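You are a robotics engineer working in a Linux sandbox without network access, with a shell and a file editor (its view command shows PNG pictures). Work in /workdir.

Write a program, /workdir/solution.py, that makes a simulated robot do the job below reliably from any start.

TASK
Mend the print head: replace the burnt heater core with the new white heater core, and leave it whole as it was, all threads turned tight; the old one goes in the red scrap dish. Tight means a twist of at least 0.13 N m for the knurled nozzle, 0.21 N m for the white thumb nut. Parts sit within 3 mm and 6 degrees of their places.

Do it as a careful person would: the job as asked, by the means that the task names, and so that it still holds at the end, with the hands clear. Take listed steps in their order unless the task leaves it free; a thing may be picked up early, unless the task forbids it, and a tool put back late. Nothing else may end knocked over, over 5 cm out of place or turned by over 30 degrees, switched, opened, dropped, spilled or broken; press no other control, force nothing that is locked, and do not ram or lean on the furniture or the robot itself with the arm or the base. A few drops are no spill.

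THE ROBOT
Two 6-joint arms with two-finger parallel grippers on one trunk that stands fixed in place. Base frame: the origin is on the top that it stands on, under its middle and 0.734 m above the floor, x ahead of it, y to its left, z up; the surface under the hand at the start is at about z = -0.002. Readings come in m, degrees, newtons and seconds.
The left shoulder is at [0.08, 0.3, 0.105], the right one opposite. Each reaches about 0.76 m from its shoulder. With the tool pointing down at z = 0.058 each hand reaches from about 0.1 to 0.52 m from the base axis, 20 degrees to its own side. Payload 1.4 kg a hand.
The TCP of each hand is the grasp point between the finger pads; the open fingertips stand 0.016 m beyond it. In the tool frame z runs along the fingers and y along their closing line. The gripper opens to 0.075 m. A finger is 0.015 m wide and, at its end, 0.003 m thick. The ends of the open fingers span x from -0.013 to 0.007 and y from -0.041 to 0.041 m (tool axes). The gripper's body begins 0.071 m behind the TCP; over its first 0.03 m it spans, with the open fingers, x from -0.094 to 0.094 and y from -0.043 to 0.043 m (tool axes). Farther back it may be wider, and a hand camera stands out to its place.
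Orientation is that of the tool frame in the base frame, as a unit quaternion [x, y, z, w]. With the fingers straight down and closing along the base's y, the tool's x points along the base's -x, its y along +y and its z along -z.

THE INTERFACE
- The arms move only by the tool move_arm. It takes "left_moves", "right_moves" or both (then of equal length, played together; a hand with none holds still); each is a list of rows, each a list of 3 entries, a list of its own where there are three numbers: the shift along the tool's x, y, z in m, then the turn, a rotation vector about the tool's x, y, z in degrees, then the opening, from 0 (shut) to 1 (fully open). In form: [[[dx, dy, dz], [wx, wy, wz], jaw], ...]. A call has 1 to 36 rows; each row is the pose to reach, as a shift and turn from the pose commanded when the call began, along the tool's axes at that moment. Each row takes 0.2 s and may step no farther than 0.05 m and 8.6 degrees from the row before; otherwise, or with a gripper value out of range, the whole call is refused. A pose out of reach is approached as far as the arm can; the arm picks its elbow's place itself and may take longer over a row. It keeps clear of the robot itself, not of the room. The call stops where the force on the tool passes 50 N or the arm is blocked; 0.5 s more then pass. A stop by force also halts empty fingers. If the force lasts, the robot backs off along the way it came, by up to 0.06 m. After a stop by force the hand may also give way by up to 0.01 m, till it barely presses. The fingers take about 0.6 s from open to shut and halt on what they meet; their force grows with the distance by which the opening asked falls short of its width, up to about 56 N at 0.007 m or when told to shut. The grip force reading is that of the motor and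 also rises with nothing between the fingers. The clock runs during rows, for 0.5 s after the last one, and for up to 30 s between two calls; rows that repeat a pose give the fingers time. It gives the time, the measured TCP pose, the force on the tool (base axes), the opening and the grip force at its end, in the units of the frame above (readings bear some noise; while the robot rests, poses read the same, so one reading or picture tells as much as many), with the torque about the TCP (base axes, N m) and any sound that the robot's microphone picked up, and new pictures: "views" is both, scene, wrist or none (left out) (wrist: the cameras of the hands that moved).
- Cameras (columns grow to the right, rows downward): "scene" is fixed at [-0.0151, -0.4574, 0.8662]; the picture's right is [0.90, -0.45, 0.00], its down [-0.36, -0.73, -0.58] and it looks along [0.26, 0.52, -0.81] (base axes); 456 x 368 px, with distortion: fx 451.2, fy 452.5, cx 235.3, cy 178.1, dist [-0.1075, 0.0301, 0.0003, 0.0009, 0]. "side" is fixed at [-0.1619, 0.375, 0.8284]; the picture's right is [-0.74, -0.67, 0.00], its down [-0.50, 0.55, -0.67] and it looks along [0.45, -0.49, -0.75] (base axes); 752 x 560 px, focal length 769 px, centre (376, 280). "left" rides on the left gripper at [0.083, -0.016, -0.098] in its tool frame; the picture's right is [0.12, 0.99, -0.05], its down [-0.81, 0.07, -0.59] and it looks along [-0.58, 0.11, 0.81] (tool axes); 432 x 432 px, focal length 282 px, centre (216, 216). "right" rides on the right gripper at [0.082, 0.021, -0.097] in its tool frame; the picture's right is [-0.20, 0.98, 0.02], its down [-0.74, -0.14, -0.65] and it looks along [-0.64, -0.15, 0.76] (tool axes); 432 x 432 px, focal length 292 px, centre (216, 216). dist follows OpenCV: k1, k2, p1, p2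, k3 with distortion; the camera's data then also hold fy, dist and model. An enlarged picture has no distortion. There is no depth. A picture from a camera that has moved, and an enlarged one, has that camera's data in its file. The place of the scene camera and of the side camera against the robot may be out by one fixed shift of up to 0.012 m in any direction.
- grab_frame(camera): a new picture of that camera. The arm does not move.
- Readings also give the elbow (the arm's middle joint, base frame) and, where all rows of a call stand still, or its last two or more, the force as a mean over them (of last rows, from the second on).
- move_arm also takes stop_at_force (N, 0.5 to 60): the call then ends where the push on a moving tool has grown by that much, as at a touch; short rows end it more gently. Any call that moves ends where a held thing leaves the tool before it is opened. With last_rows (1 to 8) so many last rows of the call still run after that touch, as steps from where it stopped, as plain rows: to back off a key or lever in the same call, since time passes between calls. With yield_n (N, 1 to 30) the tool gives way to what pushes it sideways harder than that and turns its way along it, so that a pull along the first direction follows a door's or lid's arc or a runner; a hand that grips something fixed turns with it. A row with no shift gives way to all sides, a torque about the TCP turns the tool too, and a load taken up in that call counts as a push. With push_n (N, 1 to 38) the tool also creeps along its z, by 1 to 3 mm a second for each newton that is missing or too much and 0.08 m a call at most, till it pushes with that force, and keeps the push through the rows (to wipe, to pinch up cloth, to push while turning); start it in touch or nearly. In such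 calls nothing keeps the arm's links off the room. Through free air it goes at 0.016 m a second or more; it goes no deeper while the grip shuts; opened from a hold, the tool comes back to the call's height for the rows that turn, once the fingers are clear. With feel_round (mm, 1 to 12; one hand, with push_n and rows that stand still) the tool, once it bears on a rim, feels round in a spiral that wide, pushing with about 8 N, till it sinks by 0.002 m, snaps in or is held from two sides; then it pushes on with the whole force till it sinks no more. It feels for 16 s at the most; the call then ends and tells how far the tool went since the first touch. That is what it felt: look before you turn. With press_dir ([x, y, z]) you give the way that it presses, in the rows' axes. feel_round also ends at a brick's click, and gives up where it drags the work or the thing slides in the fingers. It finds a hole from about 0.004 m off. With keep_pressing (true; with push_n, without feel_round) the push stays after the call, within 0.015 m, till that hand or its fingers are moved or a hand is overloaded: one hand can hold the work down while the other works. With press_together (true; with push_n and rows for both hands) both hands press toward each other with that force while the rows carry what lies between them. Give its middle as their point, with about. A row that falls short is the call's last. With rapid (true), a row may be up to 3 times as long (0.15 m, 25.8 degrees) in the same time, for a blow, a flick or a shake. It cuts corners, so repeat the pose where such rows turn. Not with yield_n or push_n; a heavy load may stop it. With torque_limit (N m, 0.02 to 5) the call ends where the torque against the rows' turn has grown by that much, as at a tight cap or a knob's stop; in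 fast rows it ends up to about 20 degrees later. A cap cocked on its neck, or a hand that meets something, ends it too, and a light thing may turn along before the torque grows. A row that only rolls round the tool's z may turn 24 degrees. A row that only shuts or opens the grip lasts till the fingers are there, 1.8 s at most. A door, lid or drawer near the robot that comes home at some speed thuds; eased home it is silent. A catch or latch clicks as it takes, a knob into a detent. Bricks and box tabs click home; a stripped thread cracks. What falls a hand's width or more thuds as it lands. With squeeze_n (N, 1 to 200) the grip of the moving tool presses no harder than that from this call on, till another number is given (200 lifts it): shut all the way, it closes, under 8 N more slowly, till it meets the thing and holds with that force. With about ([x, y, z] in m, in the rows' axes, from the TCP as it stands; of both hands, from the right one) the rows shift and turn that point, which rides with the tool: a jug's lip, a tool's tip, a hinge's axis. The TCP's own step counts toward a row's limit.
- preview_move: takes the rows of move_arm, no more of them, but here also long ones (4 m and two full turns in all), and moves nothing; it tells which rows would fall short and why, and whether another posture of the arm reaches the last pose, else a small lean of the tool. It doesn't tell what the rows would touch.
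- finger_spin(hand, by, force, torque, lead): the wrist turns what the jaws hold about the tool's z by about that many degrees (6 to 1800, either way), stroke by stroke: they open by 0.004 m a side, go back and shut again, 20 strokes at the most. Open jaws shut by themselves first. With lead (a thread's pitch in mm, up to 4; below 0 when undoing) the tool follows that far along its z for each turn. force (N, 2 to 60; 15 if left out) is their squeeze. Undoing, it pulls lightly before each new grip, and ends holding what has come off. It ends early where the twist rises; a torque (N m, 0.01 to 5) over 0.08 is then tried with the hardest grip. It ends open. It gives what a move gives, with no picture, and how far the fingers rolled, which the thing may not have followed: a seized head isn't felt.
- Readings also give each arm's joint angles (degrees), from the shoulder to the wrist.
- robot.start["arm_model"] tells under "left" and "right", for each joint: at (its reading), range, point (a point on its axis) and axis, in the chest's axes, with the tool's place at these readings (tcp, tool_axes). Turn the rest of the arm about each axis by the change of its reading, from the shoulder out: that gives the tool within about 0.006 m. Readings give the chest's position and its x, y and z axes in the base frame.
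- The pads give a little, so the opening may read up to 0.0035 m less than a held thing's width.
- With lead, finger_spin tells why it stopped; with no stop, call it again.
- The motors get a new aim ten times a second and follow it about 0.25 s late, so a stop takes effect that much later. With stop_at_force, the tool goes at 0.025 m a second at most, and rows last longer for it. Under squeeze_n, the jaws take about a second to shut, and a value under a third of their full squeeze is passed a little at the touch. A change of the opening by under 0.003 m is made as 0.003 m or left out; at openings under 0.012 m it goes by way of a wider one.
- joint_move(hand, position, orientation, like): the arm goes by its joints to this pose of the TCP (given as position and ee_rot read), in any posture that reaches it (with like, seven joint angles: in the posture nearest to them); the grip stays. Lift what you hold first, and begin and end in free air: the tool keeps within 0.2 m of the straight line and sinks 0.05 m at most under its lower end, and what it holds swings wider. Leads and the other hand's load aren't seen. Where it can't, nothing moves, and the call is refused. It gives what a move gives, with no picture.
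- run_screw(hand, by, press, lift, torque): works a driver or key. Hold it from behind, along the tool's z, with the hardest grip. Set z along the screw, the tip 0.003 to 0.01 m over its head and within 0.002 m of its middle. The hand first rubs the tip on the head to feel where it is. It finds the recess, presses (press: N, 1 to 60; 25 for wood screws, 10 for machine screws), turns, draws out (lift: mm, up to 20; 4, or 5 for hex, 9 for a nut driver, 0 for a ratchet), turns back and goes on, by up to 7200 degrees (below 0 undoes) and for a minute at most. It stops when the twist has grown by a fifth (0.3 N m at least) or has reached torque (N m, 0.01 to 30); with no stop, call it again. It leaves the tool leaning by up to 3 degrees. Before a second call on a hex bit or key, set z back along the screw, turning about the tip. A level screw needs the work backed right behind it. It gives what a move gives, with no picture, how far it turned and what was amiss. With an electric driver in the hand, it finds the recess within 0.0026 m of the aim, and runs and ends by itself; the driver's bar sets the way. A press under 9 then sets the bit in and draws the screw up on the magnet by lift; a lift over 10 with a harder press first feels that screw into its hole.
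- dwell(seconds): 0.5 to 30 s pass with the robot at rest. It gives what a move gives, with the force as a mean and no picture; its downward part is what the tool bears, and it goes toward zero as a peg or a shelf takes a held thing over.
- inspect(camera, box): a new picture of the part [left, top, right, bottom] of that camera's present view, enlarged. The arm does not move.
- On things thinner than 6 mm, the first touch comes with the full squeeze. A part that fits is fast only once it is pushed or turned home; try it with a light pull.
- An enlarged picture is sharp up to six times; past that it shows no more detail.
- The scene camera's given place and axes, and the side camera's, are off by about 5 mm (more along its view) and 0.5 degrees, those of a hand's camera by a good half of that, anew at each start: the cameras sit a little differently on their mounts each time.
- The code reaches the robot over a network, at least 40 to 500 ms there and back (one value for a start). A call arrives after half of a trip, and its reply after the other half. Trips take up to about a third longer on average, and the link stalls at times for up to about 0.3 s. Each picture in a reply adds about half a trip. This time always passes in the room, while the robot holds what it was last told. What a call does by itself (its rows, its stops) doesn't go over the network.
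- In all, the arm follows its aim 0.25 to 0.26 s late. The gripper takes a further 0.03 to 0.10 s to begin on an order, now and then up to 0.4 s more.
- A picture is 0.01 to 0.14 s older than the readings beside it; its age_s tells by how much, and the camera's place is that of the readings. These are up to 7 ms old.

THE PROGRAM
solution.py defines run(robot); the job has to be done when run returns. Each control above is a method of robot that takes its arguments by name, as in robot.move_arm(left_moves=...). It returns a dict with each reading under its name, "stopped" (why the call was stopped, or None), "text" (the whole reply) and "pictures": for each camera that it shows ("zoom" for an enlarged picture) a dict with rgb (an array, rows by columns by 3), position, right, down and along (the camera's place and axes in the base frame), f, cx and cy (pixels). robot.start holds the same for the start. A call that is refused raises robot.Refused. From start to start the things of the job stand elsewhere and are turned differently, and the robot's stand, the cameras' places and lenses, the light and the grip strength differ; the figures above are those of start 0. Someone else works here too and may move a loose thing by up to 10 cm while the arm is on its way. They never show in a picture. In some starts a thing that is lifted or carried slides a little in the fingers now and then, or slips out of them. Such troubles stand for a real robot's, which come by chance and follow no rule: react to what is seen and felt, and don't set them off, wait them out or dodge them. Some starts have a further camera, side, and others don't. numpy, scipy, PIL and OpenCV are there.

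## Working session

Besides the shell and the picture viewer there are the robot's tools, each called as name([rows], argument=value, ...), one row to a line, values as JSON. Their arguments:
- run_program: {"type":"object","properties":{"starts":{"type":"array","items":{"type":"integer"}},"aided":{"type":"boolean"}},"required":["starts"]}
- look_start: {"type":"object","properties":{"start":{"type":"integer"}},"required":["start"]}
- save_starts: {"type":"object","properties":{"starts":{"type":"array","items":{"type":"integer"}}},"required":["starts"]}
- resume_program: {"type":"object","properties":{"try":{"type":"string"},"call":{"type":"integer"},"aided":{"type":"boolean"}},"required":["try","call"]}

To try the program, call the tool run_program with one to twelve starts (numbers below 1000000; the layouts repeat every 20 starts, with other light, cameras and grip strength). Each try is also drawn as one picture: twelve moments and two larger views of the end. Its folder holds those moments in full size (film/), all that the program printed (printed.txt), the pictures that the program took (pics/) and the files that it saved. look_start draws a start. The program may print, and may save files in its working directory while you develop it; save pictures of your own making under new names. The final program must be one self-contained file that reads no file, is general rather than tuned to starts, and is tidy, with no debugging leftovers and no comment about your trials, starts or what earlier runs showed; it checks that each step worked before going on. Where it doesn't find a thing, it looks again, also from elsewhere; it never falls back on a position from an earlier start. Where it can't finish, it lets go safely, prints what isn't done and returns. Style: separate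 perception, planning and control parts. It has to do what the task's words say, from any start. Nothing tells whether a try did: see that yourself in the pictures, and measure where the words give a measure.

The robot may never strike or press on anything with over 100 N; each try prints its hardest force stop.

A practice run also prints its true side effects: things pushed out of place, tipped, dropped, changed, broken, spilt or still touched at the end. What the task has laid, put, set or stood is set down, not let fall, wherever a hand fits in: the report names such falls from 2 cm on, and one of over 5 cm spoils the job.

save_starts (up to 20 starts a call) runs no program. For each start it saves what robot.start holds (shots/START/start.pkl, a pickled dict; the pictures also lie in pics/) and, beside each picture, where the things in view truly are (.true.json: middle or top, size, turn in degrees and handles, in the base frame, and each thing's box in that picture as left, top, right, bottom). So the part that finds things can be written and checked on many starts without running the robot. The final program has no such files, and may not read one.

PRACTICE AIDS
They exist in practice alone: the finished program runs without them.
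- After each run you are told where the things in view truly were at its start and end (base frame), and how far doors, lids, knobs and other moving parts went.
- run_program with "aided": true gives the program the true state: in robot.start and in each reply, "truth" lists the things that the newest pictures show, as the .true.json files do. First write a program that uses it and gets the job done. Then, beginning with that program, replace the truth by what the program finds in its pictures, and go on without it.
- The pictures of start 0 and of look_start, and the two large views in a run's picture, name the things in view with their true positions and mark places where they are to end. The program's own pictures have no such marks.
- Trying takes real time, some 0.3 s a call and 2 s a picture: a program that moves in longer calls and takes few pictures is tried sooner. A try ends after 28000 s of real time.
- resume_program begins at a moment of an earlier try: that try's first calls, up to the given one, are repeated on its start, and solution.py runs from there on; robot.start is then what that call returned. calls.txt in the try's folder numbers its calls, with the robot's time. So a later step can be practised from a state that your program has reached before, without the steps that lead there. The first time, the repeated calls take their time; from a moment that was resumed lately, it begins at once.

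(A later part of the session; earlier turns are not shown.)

```bash
cd /workdir && cat src/10_geometry.py src/20_models.py src/21_shapes.py src/30_tracker.py
```

```text
"""Replace the heater core of a print head.

Lengths are in mm and angles in degrees; poses are 4 x 4 matrices.  The arm's readings are
only roughly true, so the hand camera fits solid models of the head, the parts and the fingers
to its pictures, and every fine move is corrected from those fits.
"""
import cv2
import numpy as np
from scipy.ndimage import gaussian_filter1d
from scipy.optimize import least_squares
from scipy.spatial import ConvexHull
from scipy.spatial.transform import Rotation


class Trouble(Exception):
    """A step could not be done."""


# ======================================================================================
# Geometry
# ======================================================================================

inv = np.linalg.inv
norm = np.linalg.norm


def frame(shift=(0, 0, 0), turn=(0, 0, 0)):
    pose = np.eye(4)
    pose[:3, :3] = cv2.Rodrigues(np.radians(np.array(turn, float)))[0]
    pose[:3, 3] = shift
    return pose


def up(height):
    return frame((0, 0, height))


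def spin(angle):
    return frame(turn=(0, 0, angle))


def nudge(pose, x):
    """The pose shifted by x[:3] and turned by x[3:6] about its own origin, in the outer axes."""
    moved = frame(turn=x[3:6]) @ pose
    moved[:3, 3] = pose[:3, 3] + x[:3]
    return moved


def gap(a, b):
    """The nudge that takes pose b to pose a."""
    turn = Rotation.from_matrix(a[:3, :3] @ b[:3, :3].T).as_rotvec(degrees=True)
    return np.r_[a[:3, 3] - b[:3, 3], turn]


def apply(pose, points):
    return np.asarray(points) @ pose[:3, :3].T + pose[:3, 3]


def heading(vector):
    return np.degrees(np.arctan2(vector[1], vector[0]))


def tilt(pose):
    return np.degrees(np.arccos(np.clip(pose[2, 2], -1, 1)))


def wrap(angle):
    return (angle + 180) % 360 - 180


def pointing_down(position, yaw):
    """A tool pose with the fingers down and the camera looking along the heading yaw."""
    return frame(position, (0, 0, yaw)) @ np.diag([-1.0, 1, -1, 1])


# ======================================================================================
# Models: convex solids of one colour each.  The head and its parts are given at unit size;
# their width and height factors are measured at each start.
# ======================================================================================

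COLOURS = dict(orange=(150, 55, 25), teal=(35, 125, 100), blue=(30, 60, 140), black=(38, 38, 40),
               white=(185, 180, 175), steel=(130, 128, 125), grey=(95, 92, 90), dark=(22, 22, 22),
               brass=(140, 100, 30), copper=(150, 80, 30), burnt=(50, 40, 35),
               finger=(55, 52, 50), wood=(125, 105, 65))


class Solid:
    """The convex hull of some points; weight tells how much its outline is trusted."""

    def __init__(self, colour, points, weight=1.0):
        self.colour, self.points, self.weight = colour, np.array(points, float), weight
        self._planes = None

    @property
    def planes(self):
        if self._planes is None:
            self._planes = np.unique(np.round(ConvexHull(self.points).equations, 6), axis=0)
        return self._planes


def lathe(profile, centre=(0, 0), sides=48):
    a = np.arange(sides) * 2 * np.pi / sides
    return np.vstack([np.c_[centre[0] + r * np.cos(a), centre[1] + r * np.sin(a), np.full(sides, z)]
                      for r, z in profile])


def rod(radius, bottom, top, centre=(0, 0), sides=48):
    return lathe([(radius, bottom), (radius, top)], centre, sides)


def block(xs, ys, zs, bevel):
    t = np.radians([0, 30, 60, 90])
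    corner = np.array([[np.cos(a) * np.cos(b), np.sin(a) * np.cos(b), np.sin(b)]
                       for a in t for b in t[:3]] + [[0, 0, 1]])
    return np.vstack([np.array([x, y, z]) + bevel * (corner - 1) * [i, j, k]
                      for x, i in zip(xs, (-1, 1)) for y, j in zip(ys, (-1, 1))
                      for z, k in zip(zs, (-1, 1))])


def head_solids():
    """The bare head: origin on the bench under the heater stud, x toward the nut's stud."""
    return [
        Solid('orange', block((«px0:-39.9», «px1:59.6»), («py0:-33.9», «py1:61.9»), (0, «pz:12.9»), «pr:2.0»)),
        Solid('orange', block((«tx0:-61.8», -38), («ty0:2.4», «ty1:25.7»), (0, «tz:3.25»), 0.3)),
        Solid('orange', block((58, «tx1:81.5»), («ty0», «ty1»), (0, «tz»), 0.3)),
        Solid('steel', rod(«sr:4.3», «tz», «sz:6.4», («sx0:-52.2», «sy:14.2»), 24), 0.5),
        Solid('steel', rod(«sr», «tz», «sz», («sx1:71.8», «sy»), 24), 0.5),
        Solid('teal', block((«bx0:-26.0», «bx1:51.9»), («by0:-24.0», «by1:24.1»), («pz», «bz:45.2»), «br:3.1»)),
        Solid('teal', block((«ox0:31.3», «ox1:49.1»), («oy0:-9.9», «oy1:23.1»), (42, «oz:80.3»), «obv:2.0»)),
        Solid('steel', block((«mx0:-20.6», «mx1:20.4»), («my0:24.1», «my1:30.0»), («pz», «mz:53.8»), 2.1), 0.3),
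        Solid('dark', block((«mx2:-19.9», «mx3:19.7»), («my1», «my2:46.2»), («pz», «mz2:53.1»), 2.1), 0.3),
        Solid('steel', block((«mx0», «mx1»), («my2», «my3:52.9»), («pz», «mz»), 2.1), 0.3),
        Solid('dark', block((«fx0:-20.0», -10.9), (-12.3, 12.3), («bz», «fz:67.0»), 1), 0.1),
        Solid('steel', rod(«hr:10.4», «bz», «hz:76.0»), 0.2)]


def duct_solids():
    solids = []
    for i in range(24):
        a = np.radians(15 * (i + np.array([0, 0.5, 1])))
        rim = [(«dr:22.95», t) for t in a] + [(«dri:14.4», t) for t in a[::2]]
        solids.append(Solid('black', [[r * np.cos(t), r * np.sin(t), z]
                                      for r, t in rim for z in (0, «dz:10.2»)]))
    arm = [[x, y, z] for x in (17, 40) for y in (-«da:8.9», «da») for z in (0, «dz»)]
    ear = np.vstack([rod(«dw:8.5», 0, «dz», (40, y), 32) for y in (0, 16)])
    return solids + [Solid('black', arm), Solid('black', ear)]


def core_solids(colour, bush):
    return [Solid(colour, rod(«kr:10.0», 0, «kz:12.0»)), Solid(bush, rod(«kb:6.5», 11, «kz» + 0.02))]


def finger_solids(side):
    """One finger in the tool frame, with its pad at y = 0."""
    tip = [[«g1:5.84», 0, «g2:15.45»], [«g3:6.14», 1.5, 15.95], [«g3», «g4:2.97», 15.65], [«g5:-4.79», 0, «g6:15.34»], [«g5», 3, «g6»]]
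    knee = [[«g7:6.39», «g8:0.3», «g9:-11.6»], [«g7», «g10:7.71», «g9»], [«g11:-20.4», «g12:0.3», «g13:-1.7»], [«g11», 3, «g13»]]
    heel = [[«g14:-47.0», «g15:2.3», «g16:-30.7»], [«g14», 3, -55], [«g14», 15, -55]]
    back = [[«g17:6.4», «g18:20.66», «g19:-42.5»], [«g17», 3, -55], [«g17», «g20:25.6», -55]]
    mirror = np.array([1, side, 1])
    return [Solid('finger', mirror * (tip + knee)),
            Solid('finger', mirror * (knee + heel + back), 0.5),
            Solid('finger', mirror * (heel + [[-80, 3, -38], [-80, 3, -55]]), 0),
            Solid('finger', mirror * block((-90, 18), (-40, 25), (-70, -56), 0), 0)]


HEAD = head_solids()
FINGERS = {side: finger_solids(side) for side in (-1, 1)}
SHAPES = {
    'nut': [Solid('white', rod(«nr:10.75», «nz0:4.7», «nz1:12.8»), 0.5), Solid('white', rod(«nb:7.0», 0, «nz0»), 0.3),
            Solid('grey', rod(«ng:5.5», 12, «nz1» + 0.02), 0.5)],
    'duct': duct_solids(),
    'cover': [Solid('blue', rod(«cr:13.5», 0, «cz:25.0»)), Solid('blue', rod(«cf:16.0», 0, «cfz:3.0»)),
              Solid('dark', rod(«ch:4.7», 24, «cz» + 0.02), 0.3)],
    'nozzle': [Solid('brass', rod(«zr:7.7», 0, «zz:9.0»)), Solid('brass', lathe([(«zc:4.0», «zz»), (0.7, «zt:15.5»)]))],
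    'old core': core_solids('burnt', 'burnt'),
    'new core': core_solids('white', 'copper')}
SEATS = {'nut': (40, 0, «seat_nut:90.6»), 'duct': (0, 0, «oz»), 'cover': (0, 0, «seat_cover:75.6»),
         'nozzle': (0, 0, «seat_nozzle:88.0»), 'old core': (0, 0, «hz»), 'new core': (0, 0, «hz»)}


# ======================================================================================
# Perception: fitting models to pictures
# ======================================================================================

def tone(rgb):
    """Log colour with brightness played down: its differences hardly depend on the light."""
    mix = np.array([[0.2, 0.2, 0.2], [1, -1, 0], [0.5, 0.5, -1]], np.float32)
    return np.log(np.asarray(rgb, np.float32) + 20) @ mix.T


class Picture:
    """An undistorted picture with its camera."""

    def __init__(self, data):
        self.rgb, self.f = np.ascontiguousarray(data['rgb'], np.uint8), data['f']
        self.centre = np.array([data['cx'], data['cy']]) - 0.5
        self.size = np.array(self.rgb.shape[1::-1])
        if data.get('dist') is not None:
            ideal = np.array([[self.f, 0, self.centre[0]], [0, self.f, self.centre[1]], [0, 0, 1]])
            lens = ideal.copy()
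            lens[1, 1] = data.get('fy', self.f)
            self.rgb = cv2.undistort(self.rgb, lens, np.array(data['dist'], float), None, ideal)
        axes = Rotation.from_matrix(np.c_[data['right'], data['down'], data['along']])
        self.pose = frame(np.array(data['position']) * 1e3, axes.as_rotvec(degrees=True))
        hue, saturation, value = cv2.split(cv2.cvtColor(self.rgb, cv2.COLOR_RGB2HSV))
        woody = ((hue > 3) & (hue < 38) & (saturation > 40) & (value > 50)
                 & (self.rgb[..., 0] < 1.7 * self.rgb[..., 1]))
        self.wood = np.median(self.rgb[woody], axis=0) if woody.sum() > 2000 else COLOURS['wood']

    def project(self, points):
        """Pixels of points in the camera's frame."""
        return self.f * points[..., :2] / np.maximum(points[..., 2:], 5) + self.centre

    def rays(self, pixels):
        flat = (np.asarray(pixels) - self.centre) / self.f
        return np.concatenate([flat, np.ones(flat.shape[:-1] + (1,))], -1)

    def pixels(self, points):
        """Pixels of points in the world."""
        return self.project(apply(inv(self.pose), points))

    def on_level(self, pixels, height):
        """The points of the world at this height that the pixels show."""
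        rays = self.rays(pixels) @ self.pose[:3, :3].T
        return self.pose[:3, 3] + rays * (height - self.pose[2, 3]) / np.minimum(rays[..., 2:], -1e-3)

    def holds(self, pixels, border=0):
        return ((pixels >= border) & (pixels <= self.size - 1 - border)).all(-1)


def first_hit(picture, placed, pixels):
    """For each pixel the index of the nearest of the placed solids, or -1."""
    rays = picture.rays(pixels)
    depth, index = np.full(len(pixels), np.inf), np.full(len(pixels), -1)
    for k, (solid, pose, _) in enumerate(placed):
        corners = picture.project(apply(pose, solid.points))
        near = np.flatnonzero(((pixels >= corners.min(0)) & (pixels <= corners.max(0))).all(1))
        if not len(near):
            continue
        back, normals = inv(pose), solid.planes[:, :3]
        slope = rays[near] @ (normals @ back[:3, :3]).T
        at = -(normals @ back[:3, 3] + solid.planes[:, 3]) / np.where(slope == 0, 1e-12, slope)
        enter, leave = np.where(slope < 0, at, 0).max(1), np.where(slope >= 0, at, np.inf).min(1)
        hit = (enter < leave) & (enter < depth[near])
        depth[near[hit]], index[near[hit]] = enter[hit], k
    return index


def outline(picture, placed, wanted):
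    """Samples of the visible outlines of the wanted bodies, with the change of tone across each."""
    parts = []
    for k, (solid, pose, body) in enumerate(placed):
        points = apply(pose, solid.points)
        if body not in wanted or solid.weight <= 0 or points[:, 2].min() < 10:
            continue
        corners = picture.project(points)
        i = cv2.convexHull(corners.astype(np.float32), returnPoints=False)[:, 0]
        j = np.roll(i, -1)
        sides = corners[j] - corners[i]
        lengths = norm(sides, axis=1) + 1e-9
        ends = np.r_[0, np.cumsum(lengths)]
        count = int(np.clip(ends[-1] / 5, 12, 400))
        along = (np.arange(count) + 0.5) * ends[-1] / count
        e = np.searchsorted(ends, along) - 1
        i, j, t = i[e], j[e], (along - ends[e]) / lengths[e]
        pixel = corners[i] + t[:, None] * sides[e]
        t = (t / points[j, 2] / (t / points[j, 2] + (1 - t) / points[i, 2]))[:, None]
        parts.append(dict(solid=np.full(count, k), pixel=pixel,
                          i=i, j=j, t=t,  # DEV
                          normal=np.c_[sides[e, 1], -sides[e, 0]] / lengths[e, None],
                          point=solid.points[i] * (1 - t) + solid.points[j] * t,
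                          weight=np.full(count, solid.weight), body=np.full(count, body, object)))
    if not parts:
        return None
    edges = {key: np.concatenate([p[key] for p in parts]) for key in parts[0]}
    edges = subset(edges, picture.holds(edges['pixel'], 5))
    probes = np.vstack([edges['pixel'] + d * edges['normal'] for d in (-2.5, -0.3, 0.3, 2.5)])
    deep, inside, outside, beyond = first_hit(picture, placed, probes).reshape(4, -1)
    names = np.array([solid.colour for solid, _, _ in placed] + ['wood'])
    tones = tone([COLOURS[name] for name in names[:-1]] + [picture.wood])
    edges['step'] = tones[edges['solid']] - tones[beyond]
    edges = subset(edges, (inside == edges['solid']) & (names[deep] == names[inside])
                   & (names[outside] == names[beyond]) & (norm(edges['step'], axis=1) > 0.22))
    return edges if len(edges['solid']) > 5 else None


def subset(table, keep):
    return {key: column[keep] for key, column in table.items()}


def find_edges(image, edges, reach):
    """Along each normal, the nearest change of tone of the expected kind: pixels, and which exist."""
    pixel, normal = edges['pixel'], edges['normal']
    offsets = np.arange(-int(reach) - 5, int(reach) + 5.1, 0.5)
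    profile = 0
    for beside in range(-2, 3):
        start = pixel + beside * normal[:, ::-1] * [-1, 1]
        grid = (start[:, None] + offsets[None, :, None] * normal[:, None]).astype(np.float32)
        profile = profile + cv2.remap(image, grid[..., 0], grid[..., 1], cv2.INTER_LINEAR,
                                      borderMode=cv2.BORDER_REPLICATE) / 5
    change = -6 * gaussian_filter1d(tone(profile), 2.4, axis=1, order=1, mode='nearest')
    size = norm(edges['step'], axis=1)[:, None]
    like = np.einsum('nsc,nc->ns', change, edges['step'] / size)
    unlike = np.sqrt(np.maximum((change ** 2).sum(2) - like ** 2, 0))
    match = (like - 0.35 * unlike) / size
    peak = (match >= np.roll(match, 1, 1)) & (match > np.roll(match, -1, 1)) & (abs(offsets) <= reach)
    score = np.where(peak, np.minimum(match, 0.7) * np.exp(-0.5 * (offsets / reach) ** 2), 0)
    best = np.clip(score.argmax(1), 8, len(offsets) - 9)
    window = profile[np.arange(len(best))[:, None], best[:, None] + np.arange(-8, 9)]
    contrast = window[:, 2:5].mean(1) - window[:, -5:-2].mean(1)
    slope = np.maximum(-np.diff(np.einsum('nsc,nc->ns', window, contrast), axis=1), 0)[:, 2:-2]
    slope = np.maximum(slope - 0.25 * slope.max(1, keepdims=True), 0) + 1e-9
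    shift = offsets[best] + slope @ (np.arange(12) - 5.5) / 2 / slope.sum(1)
    return pixel + shift[:, None] * normal, score.max(1) > 0.13


def fit(picture, bodies, poses, wanted, spread, reaches, start=None):
    """Finds the parameters x, expected within +-spread of zero, that lay the outlines on the picture.

    bodies maps names to solids, and poses(x) maps the same names to their poses in the camera.
    Gives x and the share of the wanted outlines that were met.
    """
    x = np.zeros(len(spread)) if start is None else np.array(start, float)
    prior = 1 / np.square(np.array(spread, float))
    image, share = picture.rgb.astype(np.float32), 0.0
    for reach in reaches:
        now = poses(x)
        edges = outline(picture, [(s, now[b], b) for b in bodies for s in bodies[b]], wanted)
        if edges is None:
            return x, 0.0
        edges['seen'], found = find_edges(image, edges, reach)
        met = subset(edges, found)
        groups = [(body, met['body'] == body) for body in wanted]

        def misses(values):
            placed, points = poses(values), np.empty_like(met['point'])
            for body, rows in groups:
                points[rows] = apply(placed[body], met['point'][rows])
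            return ((picture.project(points) - met['seen']) * met['normal']).sum(1)

        for tolerance in (reach / 2, reach / 4):
            miss, base = misses(x), x
            slopes = np.array([(misses(x + 1e-3 * e) - miss) / 1e-3 for e in np.eye(len(x))]).T
            for _ in range(6):
                left = miss + slopes @ (x - base)
                weight = 0.3 * met['weight'] / (1 + (left / tolerance) ** 2) ** 1.5 / max(tolerance, 1) ** 2
                x = x - np.linalg.solve(slopes.T @ (slopes * weight[:, None]) + np.diag(prior),
                                        slopes.T @ (weight * left) + prior * x)
        close = abs(misses(x)) < 1.2 + picture.f / 600
        share = met['weight'][close].sum() / edges['weight'].sum()
        edges['r'] = np.full(len(found), 99.0); edges['r'][found] = misses(x)  # DEV
    picture.__dict__.setdefault('fits', {})[tuple(wanted)] = {k: edges[k] for k in ('pixel', 'r')}  # DEV
    return x, share
```

```bash
cd /workdir && cat src/40_kin.py src/45_eye.py src/50_arm.py
```

```text
# ======================================================================================
# Planning: kinematics and their calibration
# ======================================================================================

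JOINTS = [0, 1, 3, 4, 5, 6]


class Chain:
    """One arm's kinematics, as read and as it truly stands (joint offsets and sag under weight)."""

    SAG = np.array([0, 0.03, 0.15, 0.6, 0.3, 0])
    SAG_SPREAD = np.array([0.01, 0.08, 0.15, 0.6, 0.6, 0.01])

    def __init__(self, start, side):
        model = start['arm_model'][side]
        chest = np.array([0, 0, start['chest position'][2]])
        self.home = np.array(model['at'])[JOINTS]
        self.low, self.high = (np.array(model['range'])[JOINTS] + [3.5, -3.5]).T
        self.points = (np.array(model['point'])[JOINTS] + chest) * 1e3
        self.axes = np.array(model['axis'])[JOINTS]
        self.axes /= norm(self.axes, axis=1)[:, None]
        axes = Rotation.from_matrix(np.array(model['tool_axes']).T)
        self.tool = frame((np.array(model['tcp']) + chest) * 1e3, axes.as_rotvec(degrees=True))
        self.offset, self.sag = np.zeros(6), np.zeros(6)

    def links(self, q):
        """The tool's pose, and a point and the axis of each joint."""
        pose, points, axes = np.eye(4), np.empty((6, 3)), np.empty((6, 3))
        for i in range(6):
            points[i], axes[i] = apply(pose, self.points[i]), pose[:3, :3] @ self.axes[i]
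            step = frame(turn=self.axes[i] * (q[i] - self.home[i]))
            step[:3, 3] = self.points[i] - step[:3, :3] @ self.points[i]
            pose = pose @ step
        return pose @ self.tool, points, axes

    def read_pose(self, q):
        return self.links(q)[0]

    def load(self, q):
        """The torque of the arm's weight at each joint, roughly, in N m."""
        tool, p, axes = self.links(q)
        centres = np.array([p[0], (p[1] + p[2]) / 2, 0.35 * p[2] + 0.65 * p[3], p[4], p[5],
                            apply(tool, (-30, 0, -90))])
        weights = np.array([0, 12, 14, 4, 4, 7.0])
        levers = np.array([weights[i:] @ (centres[i:] - p[i]) for i in range(6)]) / 1e3
        return levers[:, 0] * axes[:, 1] - levers[:, 1] * axes[:, 0]

    def bent(self, q):
        return q + self.offset + self.sag * self.load(q)

    def true_pose(self, q):
        return self.read_pose(self.bent(q))

    def solve(self, pose, q, as_read=False):
        """Joint readings that bring the tool to the pose; at a joint's end the tool leans instead."""
        q, scale = np.array(q, float), np.array([1, 1, 1, 0.2, 0.2, 0.2])
        low, high = (self.low - 10, self.high + 10) if as_read else (self.low, self.high)
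        for _ in range(60):
            now, points, axes = self.links(q if as_read else self.bent(q))
            error = gap(pose, now) * scale
            slopes = np.c_[np.radians(np.cross(axes, now[:3, 3] - points)), axes].T * scale[:, None]
            free = np.ones(6, bool)
            for _ in range(3):
                part, step = slopes[:, free], np.zeros(6)
                step[free] = np.linalg.solve(part.T @ part + 1e-4 * np.eye(free.sum()), part.T @ error)
                blocked = ((q >= high) & (step > 0)) | ((q <= low) & (step < 0))
                if not blocked.any():
                    break
                free &= ~blocked
            largest = abs(step).max()
            q = np.clip(q + step * 15 / max(largest, 15), low, high)
            if largest < 2e-3:
                break
        return q

    def bearing(self, position):
        return heading(np.asarray(position)[:2] - self.points[0, :2])

    def distance(self, position):
        return norm(np.asarray(position)[:2] - self.points[0, :2])


class Eye:
    """The hand camera of one arm, with what it has learnt of the head."""

    def __init__(self, arm):
        self.arm = arm
        self.wide = Picture(arm.robot.start['pictures'][arm.side])
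        self.mount = inv(arm.read) @ self.wide.pose
        self.head, self.width, self.height = np.eye(4), 0.95, 1.0
        self.seated = {name: np.eye(4) for name in ('nut', 'duct', 'cover')}
        self.views = []

    def scale(self, taller=0.0):
        return np.diag([self.width, self.width, self.height * (1 + taller / 100), 1])

    def seat(self, name):
        return self.head @ frame(apply(self.scale(), SEATS[name]))

    def shoot(self, points=None, margin=8.0):
        """A picture, enlarged about the points if they are given."""
        arm, wide = self.arm, self.wide
        camera = arm.pose() @ self.mount
        if points is None:
            picture = Picture(arm.robot.grab_frame(camera=arm.side)['pictures'][arm.side])
        else:
            local = apply(inv(camera), np.atleast_2d(points))
            pixels = wide.project(local)
            half = np.ptp(pixels, axis=0).max() / 2 + margin * wide.f / local[:, 2].min()
            half = int(np.clip(half, wide.size[0] / 12, wide.size.min() / 2))
            middle = np.clip((pixels.min(0) + pixels.max(0)) / 2, half, wide.size - half).astype(int)
            box = np.r_[middle - half, middle + half].tolist()
            picture = Picture(arm.robot.inspect(camera=arm.side, box=box)['pictures']['zoom'])
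        picture.pose, picture.opening = camera, arm.opening
        return picture

    def finger_poses(self, picture, mount):
        return {side: inv(mount) @ frame((0, side * picture.opening / 2, 0)) for side in FINGERS}

    def calibrate_mount(self, picture, spread, reaches):
        x, share = fit(picture, FINGERS, lambda x: self.finger_poses(picture, nudge(self.mount, x)),
                       list(FINGERS), spread, reaches)
        self.mount = nudge(self.mount, x)
        return x, share

    def locate(self, picture, spread, reaches, taller=0.01):
        """Finds the tool's true pose from the head's outlines."""
        bodies = {'head': HEAD, **{name: SHAPES[name] for name in self.seated}, **FINGERS}
        fingers, tool = self.finger_poses(picture, self.mount), picture.pose @ inv(self.mount)

        def poses(x):
            head = inv(nudge(tool, x) @ self.mount) @ self.head @ self.scale(x[6])
            parts = {name: head @ frame(SEATS[name]) @ off for name, off in self.seated.items()}
            return {'head': head, **parts, **fingers}

        x, share = fit(picture, bodies, poses, ['head', *self.seated],
                       [spread] * 3 + [spread / 3] * 3 + [taller], reaches)
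        self.height *= 1 + x[6] / 100
        tool = nudge(tool, x)
        picture.pose = tool @ self.mount
        self.arm.bias = gap(tool, self.arm.chain.true_pose(self.arm.q))
        return tool, share

    def head_points(self):
        return apply(self.head @ self.scale(), [(x, y, z) for x in (-30, 55) for y in (-28, 30) for z in (10, 100)])

    def note_view(self, picture):
        camera = inv(self.head) @ picture.pose
        camera[:3, 3] /= self.width
        self.views.append((self.arm.q.copy(), camera))

    def calibrate_arm(self):
        chain, head = self.arm.chain, self.head
        loads = [chain.load(q) for q, _ in self.views]

        def placed(x):
            return nudge(head, np.r_[x[12:15], 0, 0, x[15]])

        def misses(x):
            rows = []
            for (q, unit), load in zip(self.views, loads):
                camera = unit.copy()
                camera[:3, 3] *= x[16]
                rows.append(gap(placed(x) @ camera @ inv(self.mount), chain.read_pose(q + x[:6] + x[6:12] * load)))
            return np.r_[np.ravel(np.array(rows) / [0.4, 0.4, 0.4, 0.15, 0.15, 0.15]), x[:6] / 2,
                         (x[6:12] - chain.SAG) / chain.SAG_SPREAD, x[12:16] / [6, 6, 5, 10], (x[16] - 0.95) / 0.06]

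        x = least_squares(misses, np.r_[chain.offset, chain.SAG, np.zeros(4), self.width], loss='soft_l1', f_scale=2).x
        chain.offset, chain.sag, self.head = x[:6], x[6:12], placed(x)
        self.width, self.height = x[16], self.height * x[16] / self.width
        self.arm.bias, self.arm.goal = np.zeros(6), chain.true_pose(self.arm.aim)
        return misses(x)[:6 * len(self.views)].reshape(-1, 6) * [0.4, 0.4, 0.4, 0.15, 0.15, 0.15]


# ======================================================================================
# Control: one arm
# ======================================================================================

class Arm:
    """Plays joint paths as rows of move_arm and keeps the commanded joints (aim) in step."""

    WIDE = 75.0

    def __init__(self, robot, side):
        self.robot, self.side, self.chain = robot, side, Chain(robot.start, side)
        self.take(robot.start)
        self.aim, self.jaw = self.q.copy(), min(self.opening, self.WIDE)
        self.goal = self.chain.true_pose(self.aim)
        self.bias = np.zeros(6)

    def take(self, reply):
        def read(name):
            return np.array(reply[f'{self.side}_{name}'], float)
        self.read = frame(read('position') * 1e3, Rotation.from_quat(read('ee_rot')).as_rotvec(degrees=True))
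        self.q = self.chain.solve(self.read, read('joint angles')[JOINTS], as_read=True)
        self.force = read('mean force' if f'{self.side}_mean force' in reply else 'wrist_force')
        self.torque, self.opening = read('torque'), float(read('opening')) * 1e3
        self.reply = reply

    def pose(self):
        """Where the tool is by the joint readings and the last look."""
        return nudge(self.chain.true_pose(self.q), self.bias)

    def play(self, path, jaws=None, **options):
        jaws = [self.jaw] * len(path) if jaws is None else jaws
        path, jaws = list(path), list(jaws)
        while path:
            back, rows, turn = inv(self.chain.read_pose(self.aim)), [], np.zeros(3)
            for q, jaw in zip(path[:36], jaws):
                step = gap(back @ self.chain.read_pose(q), np.eye(4))
                turn = step[3:] * (1 - 360 / norm(step[3:])) if norm(step[3:] - turn) > 180 else step[3:]
                rows.append([(step[:3] / 1e3).tolist(), turn.tolist(), float(np.clip(jaw / self.WIDE, 0, 1))])
            self.take(self.robot.move_arm(**{f'{self.side}_moves': rows}, **options))
            self.aim, self.jaw = path[len(rows) - 1], jaws[len(rows) - 1]
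            del path[:len(rows)], jaws[:len(rows)]
            if self.reply['stopped']:
                self.aim = self.q.copy()
                return False
        return True

    def track(self, poses):
        """Joint path through the poses."""
        path = [self.aim]
        for pose in poses:
            path.append(self.chain.solve(nudge(pose, -self.bias), path[-1]))
        self.goal = poses[-1]
        return path[1:]

    def line(self, pose, pace):
        step = gap(pose, self.goal)
        count = int(max(1, np.ceil(norm(step[:3]) / pace), np.ceil(norm(step[3:]) / 7)))
        return self.track([nudge(self.goal, step * (i + 1) / count) for i in range(count)])

    def shake(self, q, size):
        """A dying wiggle that lets the joints' friction go."""
        swing = size * np.array([0.6, 1, -1, 1, 1, 1])
        return [q + swing * (1 - i / 8) * (-1) ** i for i in range(8)] + [q]

    def move(self, pose, jaw=None, pace=25, shake=0.0, **options):
        path = self.line(pose, pace)
        path += [path[-1]] + (self.shake(path[-1], shake) if shake else [])
        return self.play(path, None if jaw is None else [jaw] * len(path), **options)

    def grip(self, jaw, **options):
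        return self.play([self.aim] * 2, [jaw] * 2, **options)
```

```bash
cd /workdir && cat dev/build.py dev/hooks.py dev/expc.py dev/exp1.py dev/exp2.py dev/mont.py; cat dev/dims.json
```

```text
import glob,re,sys,json,os
def dims():
    src=''.join(open(f).read() for f in sorted(glob.glob('/workdir/src/*.py')))
    D={k:float(v) for k,v in re.findall(r'«(\w+):([-\d.]+)»',src)}
    if os.path.exists('/workdir/dev/dims.json'): D.update({k:v for k,v in json.load(open('/workdir/dev/dims.json')).items() if k in D})
    return D
def source(dev=True):
    src=''.join(open(f).read() for f in sorted(glob.glob('/workdir/src/*.py'))); D=dims()
    src=re.sub(r'«(\w+)(:[-\d.]+)?»',lambda m:'%g'%round(D[m.group(1)],2),src)
    if not dev: src=''.join(l for l in src.splitlines(True) if '# DEV' not in l).rstrip()+'\n'
    return src
if __name__=='__main__':
    s=source(len(sys.argv)>1)
    if len(sys.argv)>1: s+=open('/workdir/dev/hooks.py').read()+''.join(open(f).read() for f in sys.argv[1:])
    compile(s,'s','exec'); open('/workdir/solution.py','w').write(s); open('/workdir/dev/sol.py','w').write(source())
# ---- dev hooks
import pickle, time, sys, traceback, os
np.set_printoptions(precision=2, suppress=True, linewidth=200)
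PICS = []; CALLS = [0]; T0 = time.time()
def log(*a):
    with open('log.txt', 'a') as f: print('[%d p%d]' % (CALLS[0], len(PICS) - 1), *[('%.2f' % x if isinstance(x, (float, np.floating)) else x) for x in a], file=f)
class Spy:
    def __init__(s, r): s.r = r; s.start = r.start; s.Refused = r.Refused; s.truth = r.start.get('truth')
    def __getattr__(s, n):
        def call(**kw):
            CALLS[0] += 1; d = getattr(s.r, n)(**kw); s.truth = d.get('truth')
            extra = [l for l in d['text'].split('\n') if not l.startswith(('left_', 'right_', 'chest', 'time', 'left joints', 'right joints')) and 'times; it has' not in l and l.strip() not in ('', 'taken')]
            if d.get('stopped') or extra: log('REPLY', n, d.get('stopped'), extra)
            return d
        return call
_shoot = Eye.shoot
def shoot(s, *a, **k):
    p = _shoot(s, *a, **k); f = sys._getframe(1); p.name = f.f_code.co_name + '<' + f.f_back.f_code.co_name
    p.state = dict(q=s.arm.q.copy(), head=s.head.copy(), width=s.width, height=s.height, mount=s.mount.copy(), seated=dict(s.seated), truth=s.arm.robot.truth, guess=p.pose.copy(), call=CALLS[0]); PICS.append(p); return p
Eye.shoot = shoot
def outside(robot, X, rad, name, cam='side'):
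    P = Picture(OUT[cam]); u = P.pixels(X); h = rad * P.f / norm(P.pose[:3, 3] - X); u = np.clip(u, h, P.size - h)
    p = Picture(robot.inspect(camera=cam, box=[int(v) for v in np.r_[u - h, u + h]])['pictures']['zoom']); p.name = 'ext ' + name; p.state = dict(truth=robot.truth); PICS.append(p); return p
def show(a, tag):
    log(tag, 't', a.reply['time'], 'e', gap(a.read, a.chain.read_pose(a.aim)), 'q6 %.0f' % a.q[5], 'F', a.force, 'T', a.torque, 'o', a.opening, a.reply[a.side + '_gripper_force'])
def thing(truth, name): return next((t for t in truth if t['name'] == name and 'centre' in t), None)
class Pk(pickle.Pickler):
    def persistent_id(s, o):
        if isinstance(o, Spy): return 'robot'
        if isinstance(o, type) and globals().get(o.__name__) is o and o.__module__ == __name__: return o.__name__
class Up(pickle.Unpickler):
    def persistent_load(s, i): return s.robot if i == 'robot' else globals()[i]
OUT = {}
def checkpoint(obj, tag):
    with open('ck_%s.pkl' % tag, 'wb') as f: Pk(f).dump((obj, CALLS[0], OUT))
    log('CHECKPOINT', tag, 'call', CALLS[0])
def restore(robot, path):
    u = Up(open(path, 'rb')); u.robot = robot; obj, CALLS[0], o = u.load(); OUT.update(o); return obj
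def run(robot):
    robot = Spy(robot); OUT.update({k: dict(v) for k, v in robot.start.get('pictures', {}).items() if k in ('scene', 'side')})
    try: main(robot)
    except Exception: log(traceback.format_exc()); print(traceback.format_exc()[-600:])
    finally:
        pickle.dump([dict(p.__dict__, kind='pic') for p in PICS], open('log.pkl', 'wb')); log('real s', time.time() - T0, 'cpu', time.process_time())
def head_look(eye,spread=3,taller=0.01):
    p=eye.shoot(eye.head_points()); tool,sh=eye.locate(p,spread,(16,10,6,3,3),taller); log('look',sh,eye.arm.bias,eye.height); return p,tool
def servo(eye,T,shake=0.5,tol=.4,jaw=None,n=4):
    a=eye.arm
    for i in range(n):
        a.move(T,shake=shake,jaw=jaw,pace=10); p,tool=head_look(eye); e=gap(tool,T); log('servo err',e)
        if norm(e[:3])<tol: break
def survey(robot):
    c=thing(robot.truth,'silicone cover'); z0=thing(robot.truth,'print head leaflet')['foot_top_z'][0]*1e3
    a=Arm(robot,'right' if c['centre'][1]<0.02 else 'left'); eye=Eye(a); eye.head=frame((c['centre'][0]*1e3,c['centre'][1]*1e3,z0),(0,0,c['yaw']))
    a.move(pointing_down((300,a.chain.points[0,1],150),0))
    log('mount',*eye.calibrate_mount(eye.shoot(),[2.5]*3+[.2]*3,(16,10,6,3,3)))
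    a.grip(60)
    log('mount',*eye.calibrate_mount(eye.shoot(apply(a.pose(),[(0,35,16),(0,-35,16),(0,0,-20)])),[.5]*3+[.03]*3,(6,3,3)))
    mid=apply(eye.head,(15,0,165)); az=a.chain.bearing(mid)
    a.move(pointing_down(mid,az),shake=1,jaw=75); p=eye.shoot(); log(eye.locate(p,18,(40,30,20,12,8,6,4),6)[1],a.bias,eye.height)
    p,_=head_look(eye,3,3); eye.note_view(p); eye.calibrate_arm()
    for y in (80,40,-80,-40,0):
        a.move(pointing_down(apply(eye.head@eye.scale(),(15,0,103))+[0,0,38],az+y),shake=1); p,_=head_look(eye,5,.5); eye.note_view(p); r=eye.calibrate_arm()
        log('cal',a.chain.offset,a.chain.sag,eye.width*100,eye.height*100,eye.head[:3,3])
    log(r); return eye
def sweep(a,G,y0,y1,dz,per):
    n=int(np.ceil(abs(y1-y0)/per)); return a.track([pointing_down(G+[0,0,dz*i/n],y0+(y1-y0)*i/n) for i in range(1,n+1)])
def unscrew(eye,name,G,span,tname,pitch=0.8,n=20,wide=30):
    a=eye.arm; robot=a.robot; az=a.chain.bearing(G); G=G.copy()
    a.move(pointing_down(G,az-span),jaw=wide)
    for k in range(n):
        dz=pitch*2*span/360
        P=[a.aim]+sweep(a,G,az-span,az+span,dz,15); a.play(P,[0]*len(P),rapid=True,squeeze_n=40 if k==0 else 20); G[2]+=dz; show(a,'turned'); z=a.read[2,3]
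        a.play(a.track([pointing_down(G+[0,0,5],az+span)])); log('   pull',a.read[2,3]-z,a.force)
        if a.read[2,3]-z>3.8: return G
        q=a.track([pointing_down(G,az+span)])*2; P=q+sweep(a,G,az+span,az-span,0,24); a.play(P,[0]+[wide]*(len(P)-1),rapid=True)
        if k%3==0: eye.shoot(G-[0,0,12],20); t=thing(robot.truth,tname); log('   ',t['yaw'],t['foot_top_z'])
def head_look(eye,spread=3,taller=0.01):
    p=eye.shoot(eye.head_points()); tool,sh=eye.locate(p,spread,(16,10,6,3,3),taller); log('look',sh,eye.arm.bias,eye.height); return p,tool
def servo(eye,T,shake=0.5,tol=.4,jaw=None,n=4):
    a=eye.arm
    for i in range(n):
        a.move(T,shake=shake,jaw=jaw,pace=10); p,tool=head_look(eye); e=gap(tool,T); log('servo err',e)
        if norm(e[:3])<tol: break
def survey(robot):
    c=thing(robot.truth,'silicone cover'); z0=thing(robot.truth,'print head leaflet')['foot_top_z'][0]*1e3
    a=Arm(robot,'right' if c['centre'][1]<0.02 else 'left'); eye=Eye(a); eye.head=frame((c['centre'][0]*1e3,c['centre'][1]*1e3,z0),(0,0,c['yaw']))
    a.move(pointing_down((300,a.chain.points[0,1],150),0))
    log('mount',*eye.calibrate_mount(eye.shoot(),[2.5]*3+[.2]*3,(16,10,6,3,3)))
    a.grip(60)
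    log('mount',*eye.calibrate_mount(eye.shoot(apply(a.pose(),[(0,35,16),(0,-35,16),(0,0,-20)])),[.5]*3+[.03]*3,(6,3,3)))
    mid=apply(eye.head,(15,0,165)); az=a.chain.bearing(mid)
    a.move(pointing_down(mid,az),shake=1,jaw=75); p=eye.shoot(); log(eye.locate(p,18,(40,30,20,12,8,6,4),6)[1],a.bias,eye.height)
    p,_=head_look(eye,3,3); eye.note_view(p); eye.calibrate_arm()
    for y in (80,40,-80,-40,0):
        a.move(pointing_down(apply(eye.head@eye.scale(),(15,0,103))+[0,0,38],az+y),shake=1); p,_=head_look(eye,5,.5); eye.note_view(p); r=eye.calibrate_arm()
        log('cal',a.chain.offset,a.chain.sag,eye.width*100,eye.height*100,eye.head[:3,3])
    log(r); return eye
def main(robot):
    eye=survey(robot); a=eye.arm; checkpoint(eye,'survey')
    N=eye.seat('nut')[:3,3]; az=a.chain.bearing(N); G=N+[0,0,16+3.5]
    servo(eye,pointing_down(G+[0,0,14],az-50),jaw=36,n=2); eye.shoot(N+[0,0,8],16)
    servo(eye,pointing_down(G,az-50)); outside(robot,N,30,'pre'); checkpoint(eye,'nut'); show(a,'pre')
    for k in range(4):
        a.grip(0,squeeze_n=40 if k==0 else 15); show(a,'grip')
        if k==0: eye.shoot(N+[0,0,8],20); outside(robot,N,30,'grip')
        for y in ([-48,-46,-44,-42,-40,-36,-30,-20,0,25,50] if k==0 else [0,50]):
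            a.move(pointing_down(G,az+y)); show(a,'turn %d'%y)
        a.grip(32); a.move(pointing_down(G,az-50)); show(a,'back'); eye.shoot(N+[0,0,8],20); log(thing(robot.truth,'white thumb nut'))
    checkpoint(eye,'end')
def main(robot):
    eye=restore(robot,'/workdir/runs/007_start0/ck_end.pkl'); a=eye.arm
    N=eye.seat('nut')[:3,3]; az=a.chain.bearing(N); G=N+[0,0,16+5]
    G=unscrew(eye,'nut',G,105,'white thumb nut')
    eye.shoot(G-[0,0,12],20); outside(robot,N,30,'off'); log(thing(robot.truth,'white thumb nut'))
    checkpoint(eye,'end')
import sys,pickle,cv2,numpy as np,re
def montage(ims,cols=4,out='pics/a.png',size=None):
    if size: ims=[(n,cv2.resize(i,(size,int(size*i.shape[0]/i.shape[1])),interpolation=cv2.INTER_AREA if size<i.shape[1] else cv2.INTER_CUBIC)) for n,i in ims]
    h=max(i.shape[0] for n,i in ims); w=max(i.shape[1] for n,i in ims); cols=min(cols,len(ims)); rows=-(-len(ims)//cols)
    W=np.zeros((rows*h,cols*w,3),np.uint8)
    for k,(n,i) in enumerate(ims):
        y,x=(k//cols)*h,(k%cols)*w; W[y:y+i.shape[0],x:x+i.shape[1]]=i if i.ndim==3 else i[...,None]
        cv2.putText(W,str(n),(x+3,y+14),0,0.45,(255,255,0),1,cv2.LINE_AA)
    cv2.imwrite(out,W[...,::-1])
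def gam(i,g=0.7): return (255*(i/255.)**g).astype(np.uint8)
if __name__=='__main__':
    L=[e for e in pickle.load(open(sys.argv[1]+'/log.pkl','rb')) if e['kind']=='pic']
    pat=sys.argv[2] if len(sys.argv)>2 else '.'
    montage([('%d %s'%(k,e['name']),gam(e['rgb'])) for k,e in enumerate(L) if re.search(pat,e['name'])],cols=int(sys.argv[3]) if len(sys.argv)>3 else 4,size=int(sys.argv[4]) if len(sys.argv)>4 else None)cat: dev/dims.json: No such file or directory
```

```bash
cd /workdir && tail -30 runs/009_start0/log.txt | cut -c1-260; ls runs/009_start0 runs/009_start0/film; cat shots/0/pics/000_scene.true.json | head -c 6000
```

```text
[95 p2] turned t 220.80 e [ 0.92  0.15 -0.39  0.05  0.22 -0.41] q6 -99 F [0.9 2.2 2. ] T [ 0.    0.06 -0.08] o 21.50 16.80
[96 p2]    pull 1.60 [-1.  -1.3 -2.2]
[98 p2] turned t 229.80 e [ 0.42  0.16 -0.86  0.24  0.05 -0.18] q6 -99 F [3.8 3.6 2.2] T [ 0.01 -0.01 -0.02] o 21.50 16.80
[99 p2]    pull 3.80 [-2.1 -3.6 -2.2]
[101 p3]     149.00 [0.095, 0.108]
[102 p3] REPLY move_arm stopped in row 10 (right hand): the held thing left the tool; the commanded pose is now the measured one ['stopped in row 10 (right hand): the held thing left the tool; the commanded pose is now the measured one']
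[102 p3] turned t 238.60 e [ 0.  0.  0. -0.  0. -0.] q6 -16 F [-1.1  0.7 -0.7] T [ 0.03  0.03 -0.08] o 4.80 1.10
[103 p3] Traceback (most recent call last):
  File "solution.py", line 643, in run
    try: main(robot)
         ~~~~^^^^^^^
  File "solution.py", line 683, in main
    G=unscrew(eye,'nut',G,105,'white thumb nut')
  File "solution.py", line 676, in unscrew
    a.play(a.track([pointing_down(G+[0,0,5],az+span)])); log('   pull',a.read[2,3]-z,a.force)
    ~~~~~~^^^^^^^^^^^^^^^^^^^^^^^^^^^^^^^^^^^^^^^^^^^^^
  File "solution.py", line 568, in play
    self.take(self.robot.move_arm(**{f'{self.side}_moves': rows}, **options))
              ~~~~~~~~~~~~~~~~~~~^^^^^^^^^^^^^^^^^^^^^^^^^^^^^^^^^^^^^^^^^^^
  File "solution.py", line 613, in call
    CALLS[0] += 1; d = getattr(s.r, n)(**kw); s.truth = d.get('truth')
                       ~~~~~~~~~~~~~~~^^^^^^
           ~~~~~~~~~~~~^^
Refused: row 1 steps farther than a row can; nothing moved

[103 p3] real s 95.30 cpu 0.84
runs/009_start0:
calls.txt
film
film.png
log.pkl
log.txt
pics
printed.txt
solution.py

runs/009_start0/film:
00_137s.png
01_145s.png
02_155s.png
03_164s.png
04_173s.png
05_183s.png
06_183s.png
07_194s.png
08_206s.png
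09_221s.png
10_235s.png
11_239s.png
{"time_s": 0.0, "things": [{"name": "white heater core", "centre": [0.224, 0.083, 0.004], "size": [0.02, 0.02, 0.012], "yaw": 162.0, "tilt": 0, "foot_top_z": [-0.002, 0.01], "box": [216, 185, 225, 195]}, {"name": "black fan duct", "centre": [0.293, -0.03, 0.085], "size": [0.073, 0.048, 0.01], "yaw": -84.0, "tilt": 1, "foot_top_z": [0.079, 0.09], "box": [258, 181, 292, 210]}, {"name": "knurled nozzle", "centre": [0.291, -0.017, 0.095], "size": [0.016, 0.016, 0.016], "yaw": -168.0, "tilt": 0, "foot_top_z": [0.088, 0.103]}, {"name": "silicone cover", "centre": [0.291, -0.017, 0.088], "size": [0.033, 0.033, 0.025], "yaw": -84.0, "tilt": 0, "foot_top_z": [0.075, 0.1], "box": [262, 182, 276, 196]}, {"name": "white thumb nut", "centre": [0.295, -0.058, 0.097], "size": [0.022, 0.022, 0.013], "yaw": 180.0, "tilt": 0, "foot_top_z": [0.09, 0.103], "box": [275, 196, 287, 208]}, {"name": "red scrap dish", "top": [0.216, -0.106, 0.002], "size": [0.08, 0.08], "yaw": 23.0}, {"name": "fan bracket", "centre": [0.341, 0.295, 0.007], "size": [0.154, 0.047, 0.018], "yaw": -15.0, "tilt": 0, "foot_top_z": [-0.002, 0.016], "box": [196, 104, 254, 122]}, {"name": "yellow thumb nut", "centre": [0.251, 0.264, 0.004], "size": [0.022, 0.022, 0.013], "yaw": -116.0, "tilt": 0, "foot_top_z": [-0.002, 0.011], "box": [194, 128, 204, 136]}, {"name": "silica bead jar", "centre": [0.55, -0.385, 0.059], "size": [0.067, 0.067, 0.122], "yaw": -154.0, "tilt": 0, "foot_top_z": [-0.002, 0.12], "box": [450, 270, 475, 318]}, {"name": "yellow thumb nut", "centre": [0.25, 0.361, 0.004], "size": [0.022, 0.022, 0.013], "yaw": -100.0, "tilt": 0, "foot_top_z": [-0.002, 0.011], "box": [180, 104, 188, 112]}, {"name": "control board leaflet", "centre": [0.554, 0.507, 0.141], "size": [0.448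, 0.216, 0.286], "yaw": -84.0, "tilt": 0, "foot_top_z": [-0.002, 0.284], "box": [190, -20, 341, 102]}, {"name": "blue heat sink", "centre": [0.203, 0.44, 0.011], "size": [0.014, 0.014, 0.012], "yaw": -63.0, "tilt": 0, "foot_top_z": [0.005, 0.017], "box": [152, 90, 160, 98]}, {"name": "red scrap dish", "centre": [0.216, -0.106, 0.01], "size": [0.087, 0.087, 0.024], "yaw": 23.0, "tilt": 0, "foot_top_z": [-0.002, 0.022], "box": [228, 230, 285, 285]}, {"name": "distilled water bottle", "centre": [0.688, -0.376, 0.098], "size": [0.069, 0.069, 0.201], "yaw": -90.0, "tilt": 0, "foot_top_z": [-0.002, 0.198]}, {"name": "print head leaflet", "centre": [0.513, 0.003, 0.141], "size": [0.448, 0.216, 0.286], "yaw": -87.0, "tilt": 0, "foot_top_z": [-0.002, 0.284], "box": [257, 11, 475, 257]}, {"name": "heat sink strip", "centre": [0.166, 0.507, 0.001], "size": [0.203, 0.041, 0.007], "yaw": -63.0, "tilt": 0, "foot_top_z": [-0.002, 0.005], "box": [105, 67, 169, 106]}]}
```

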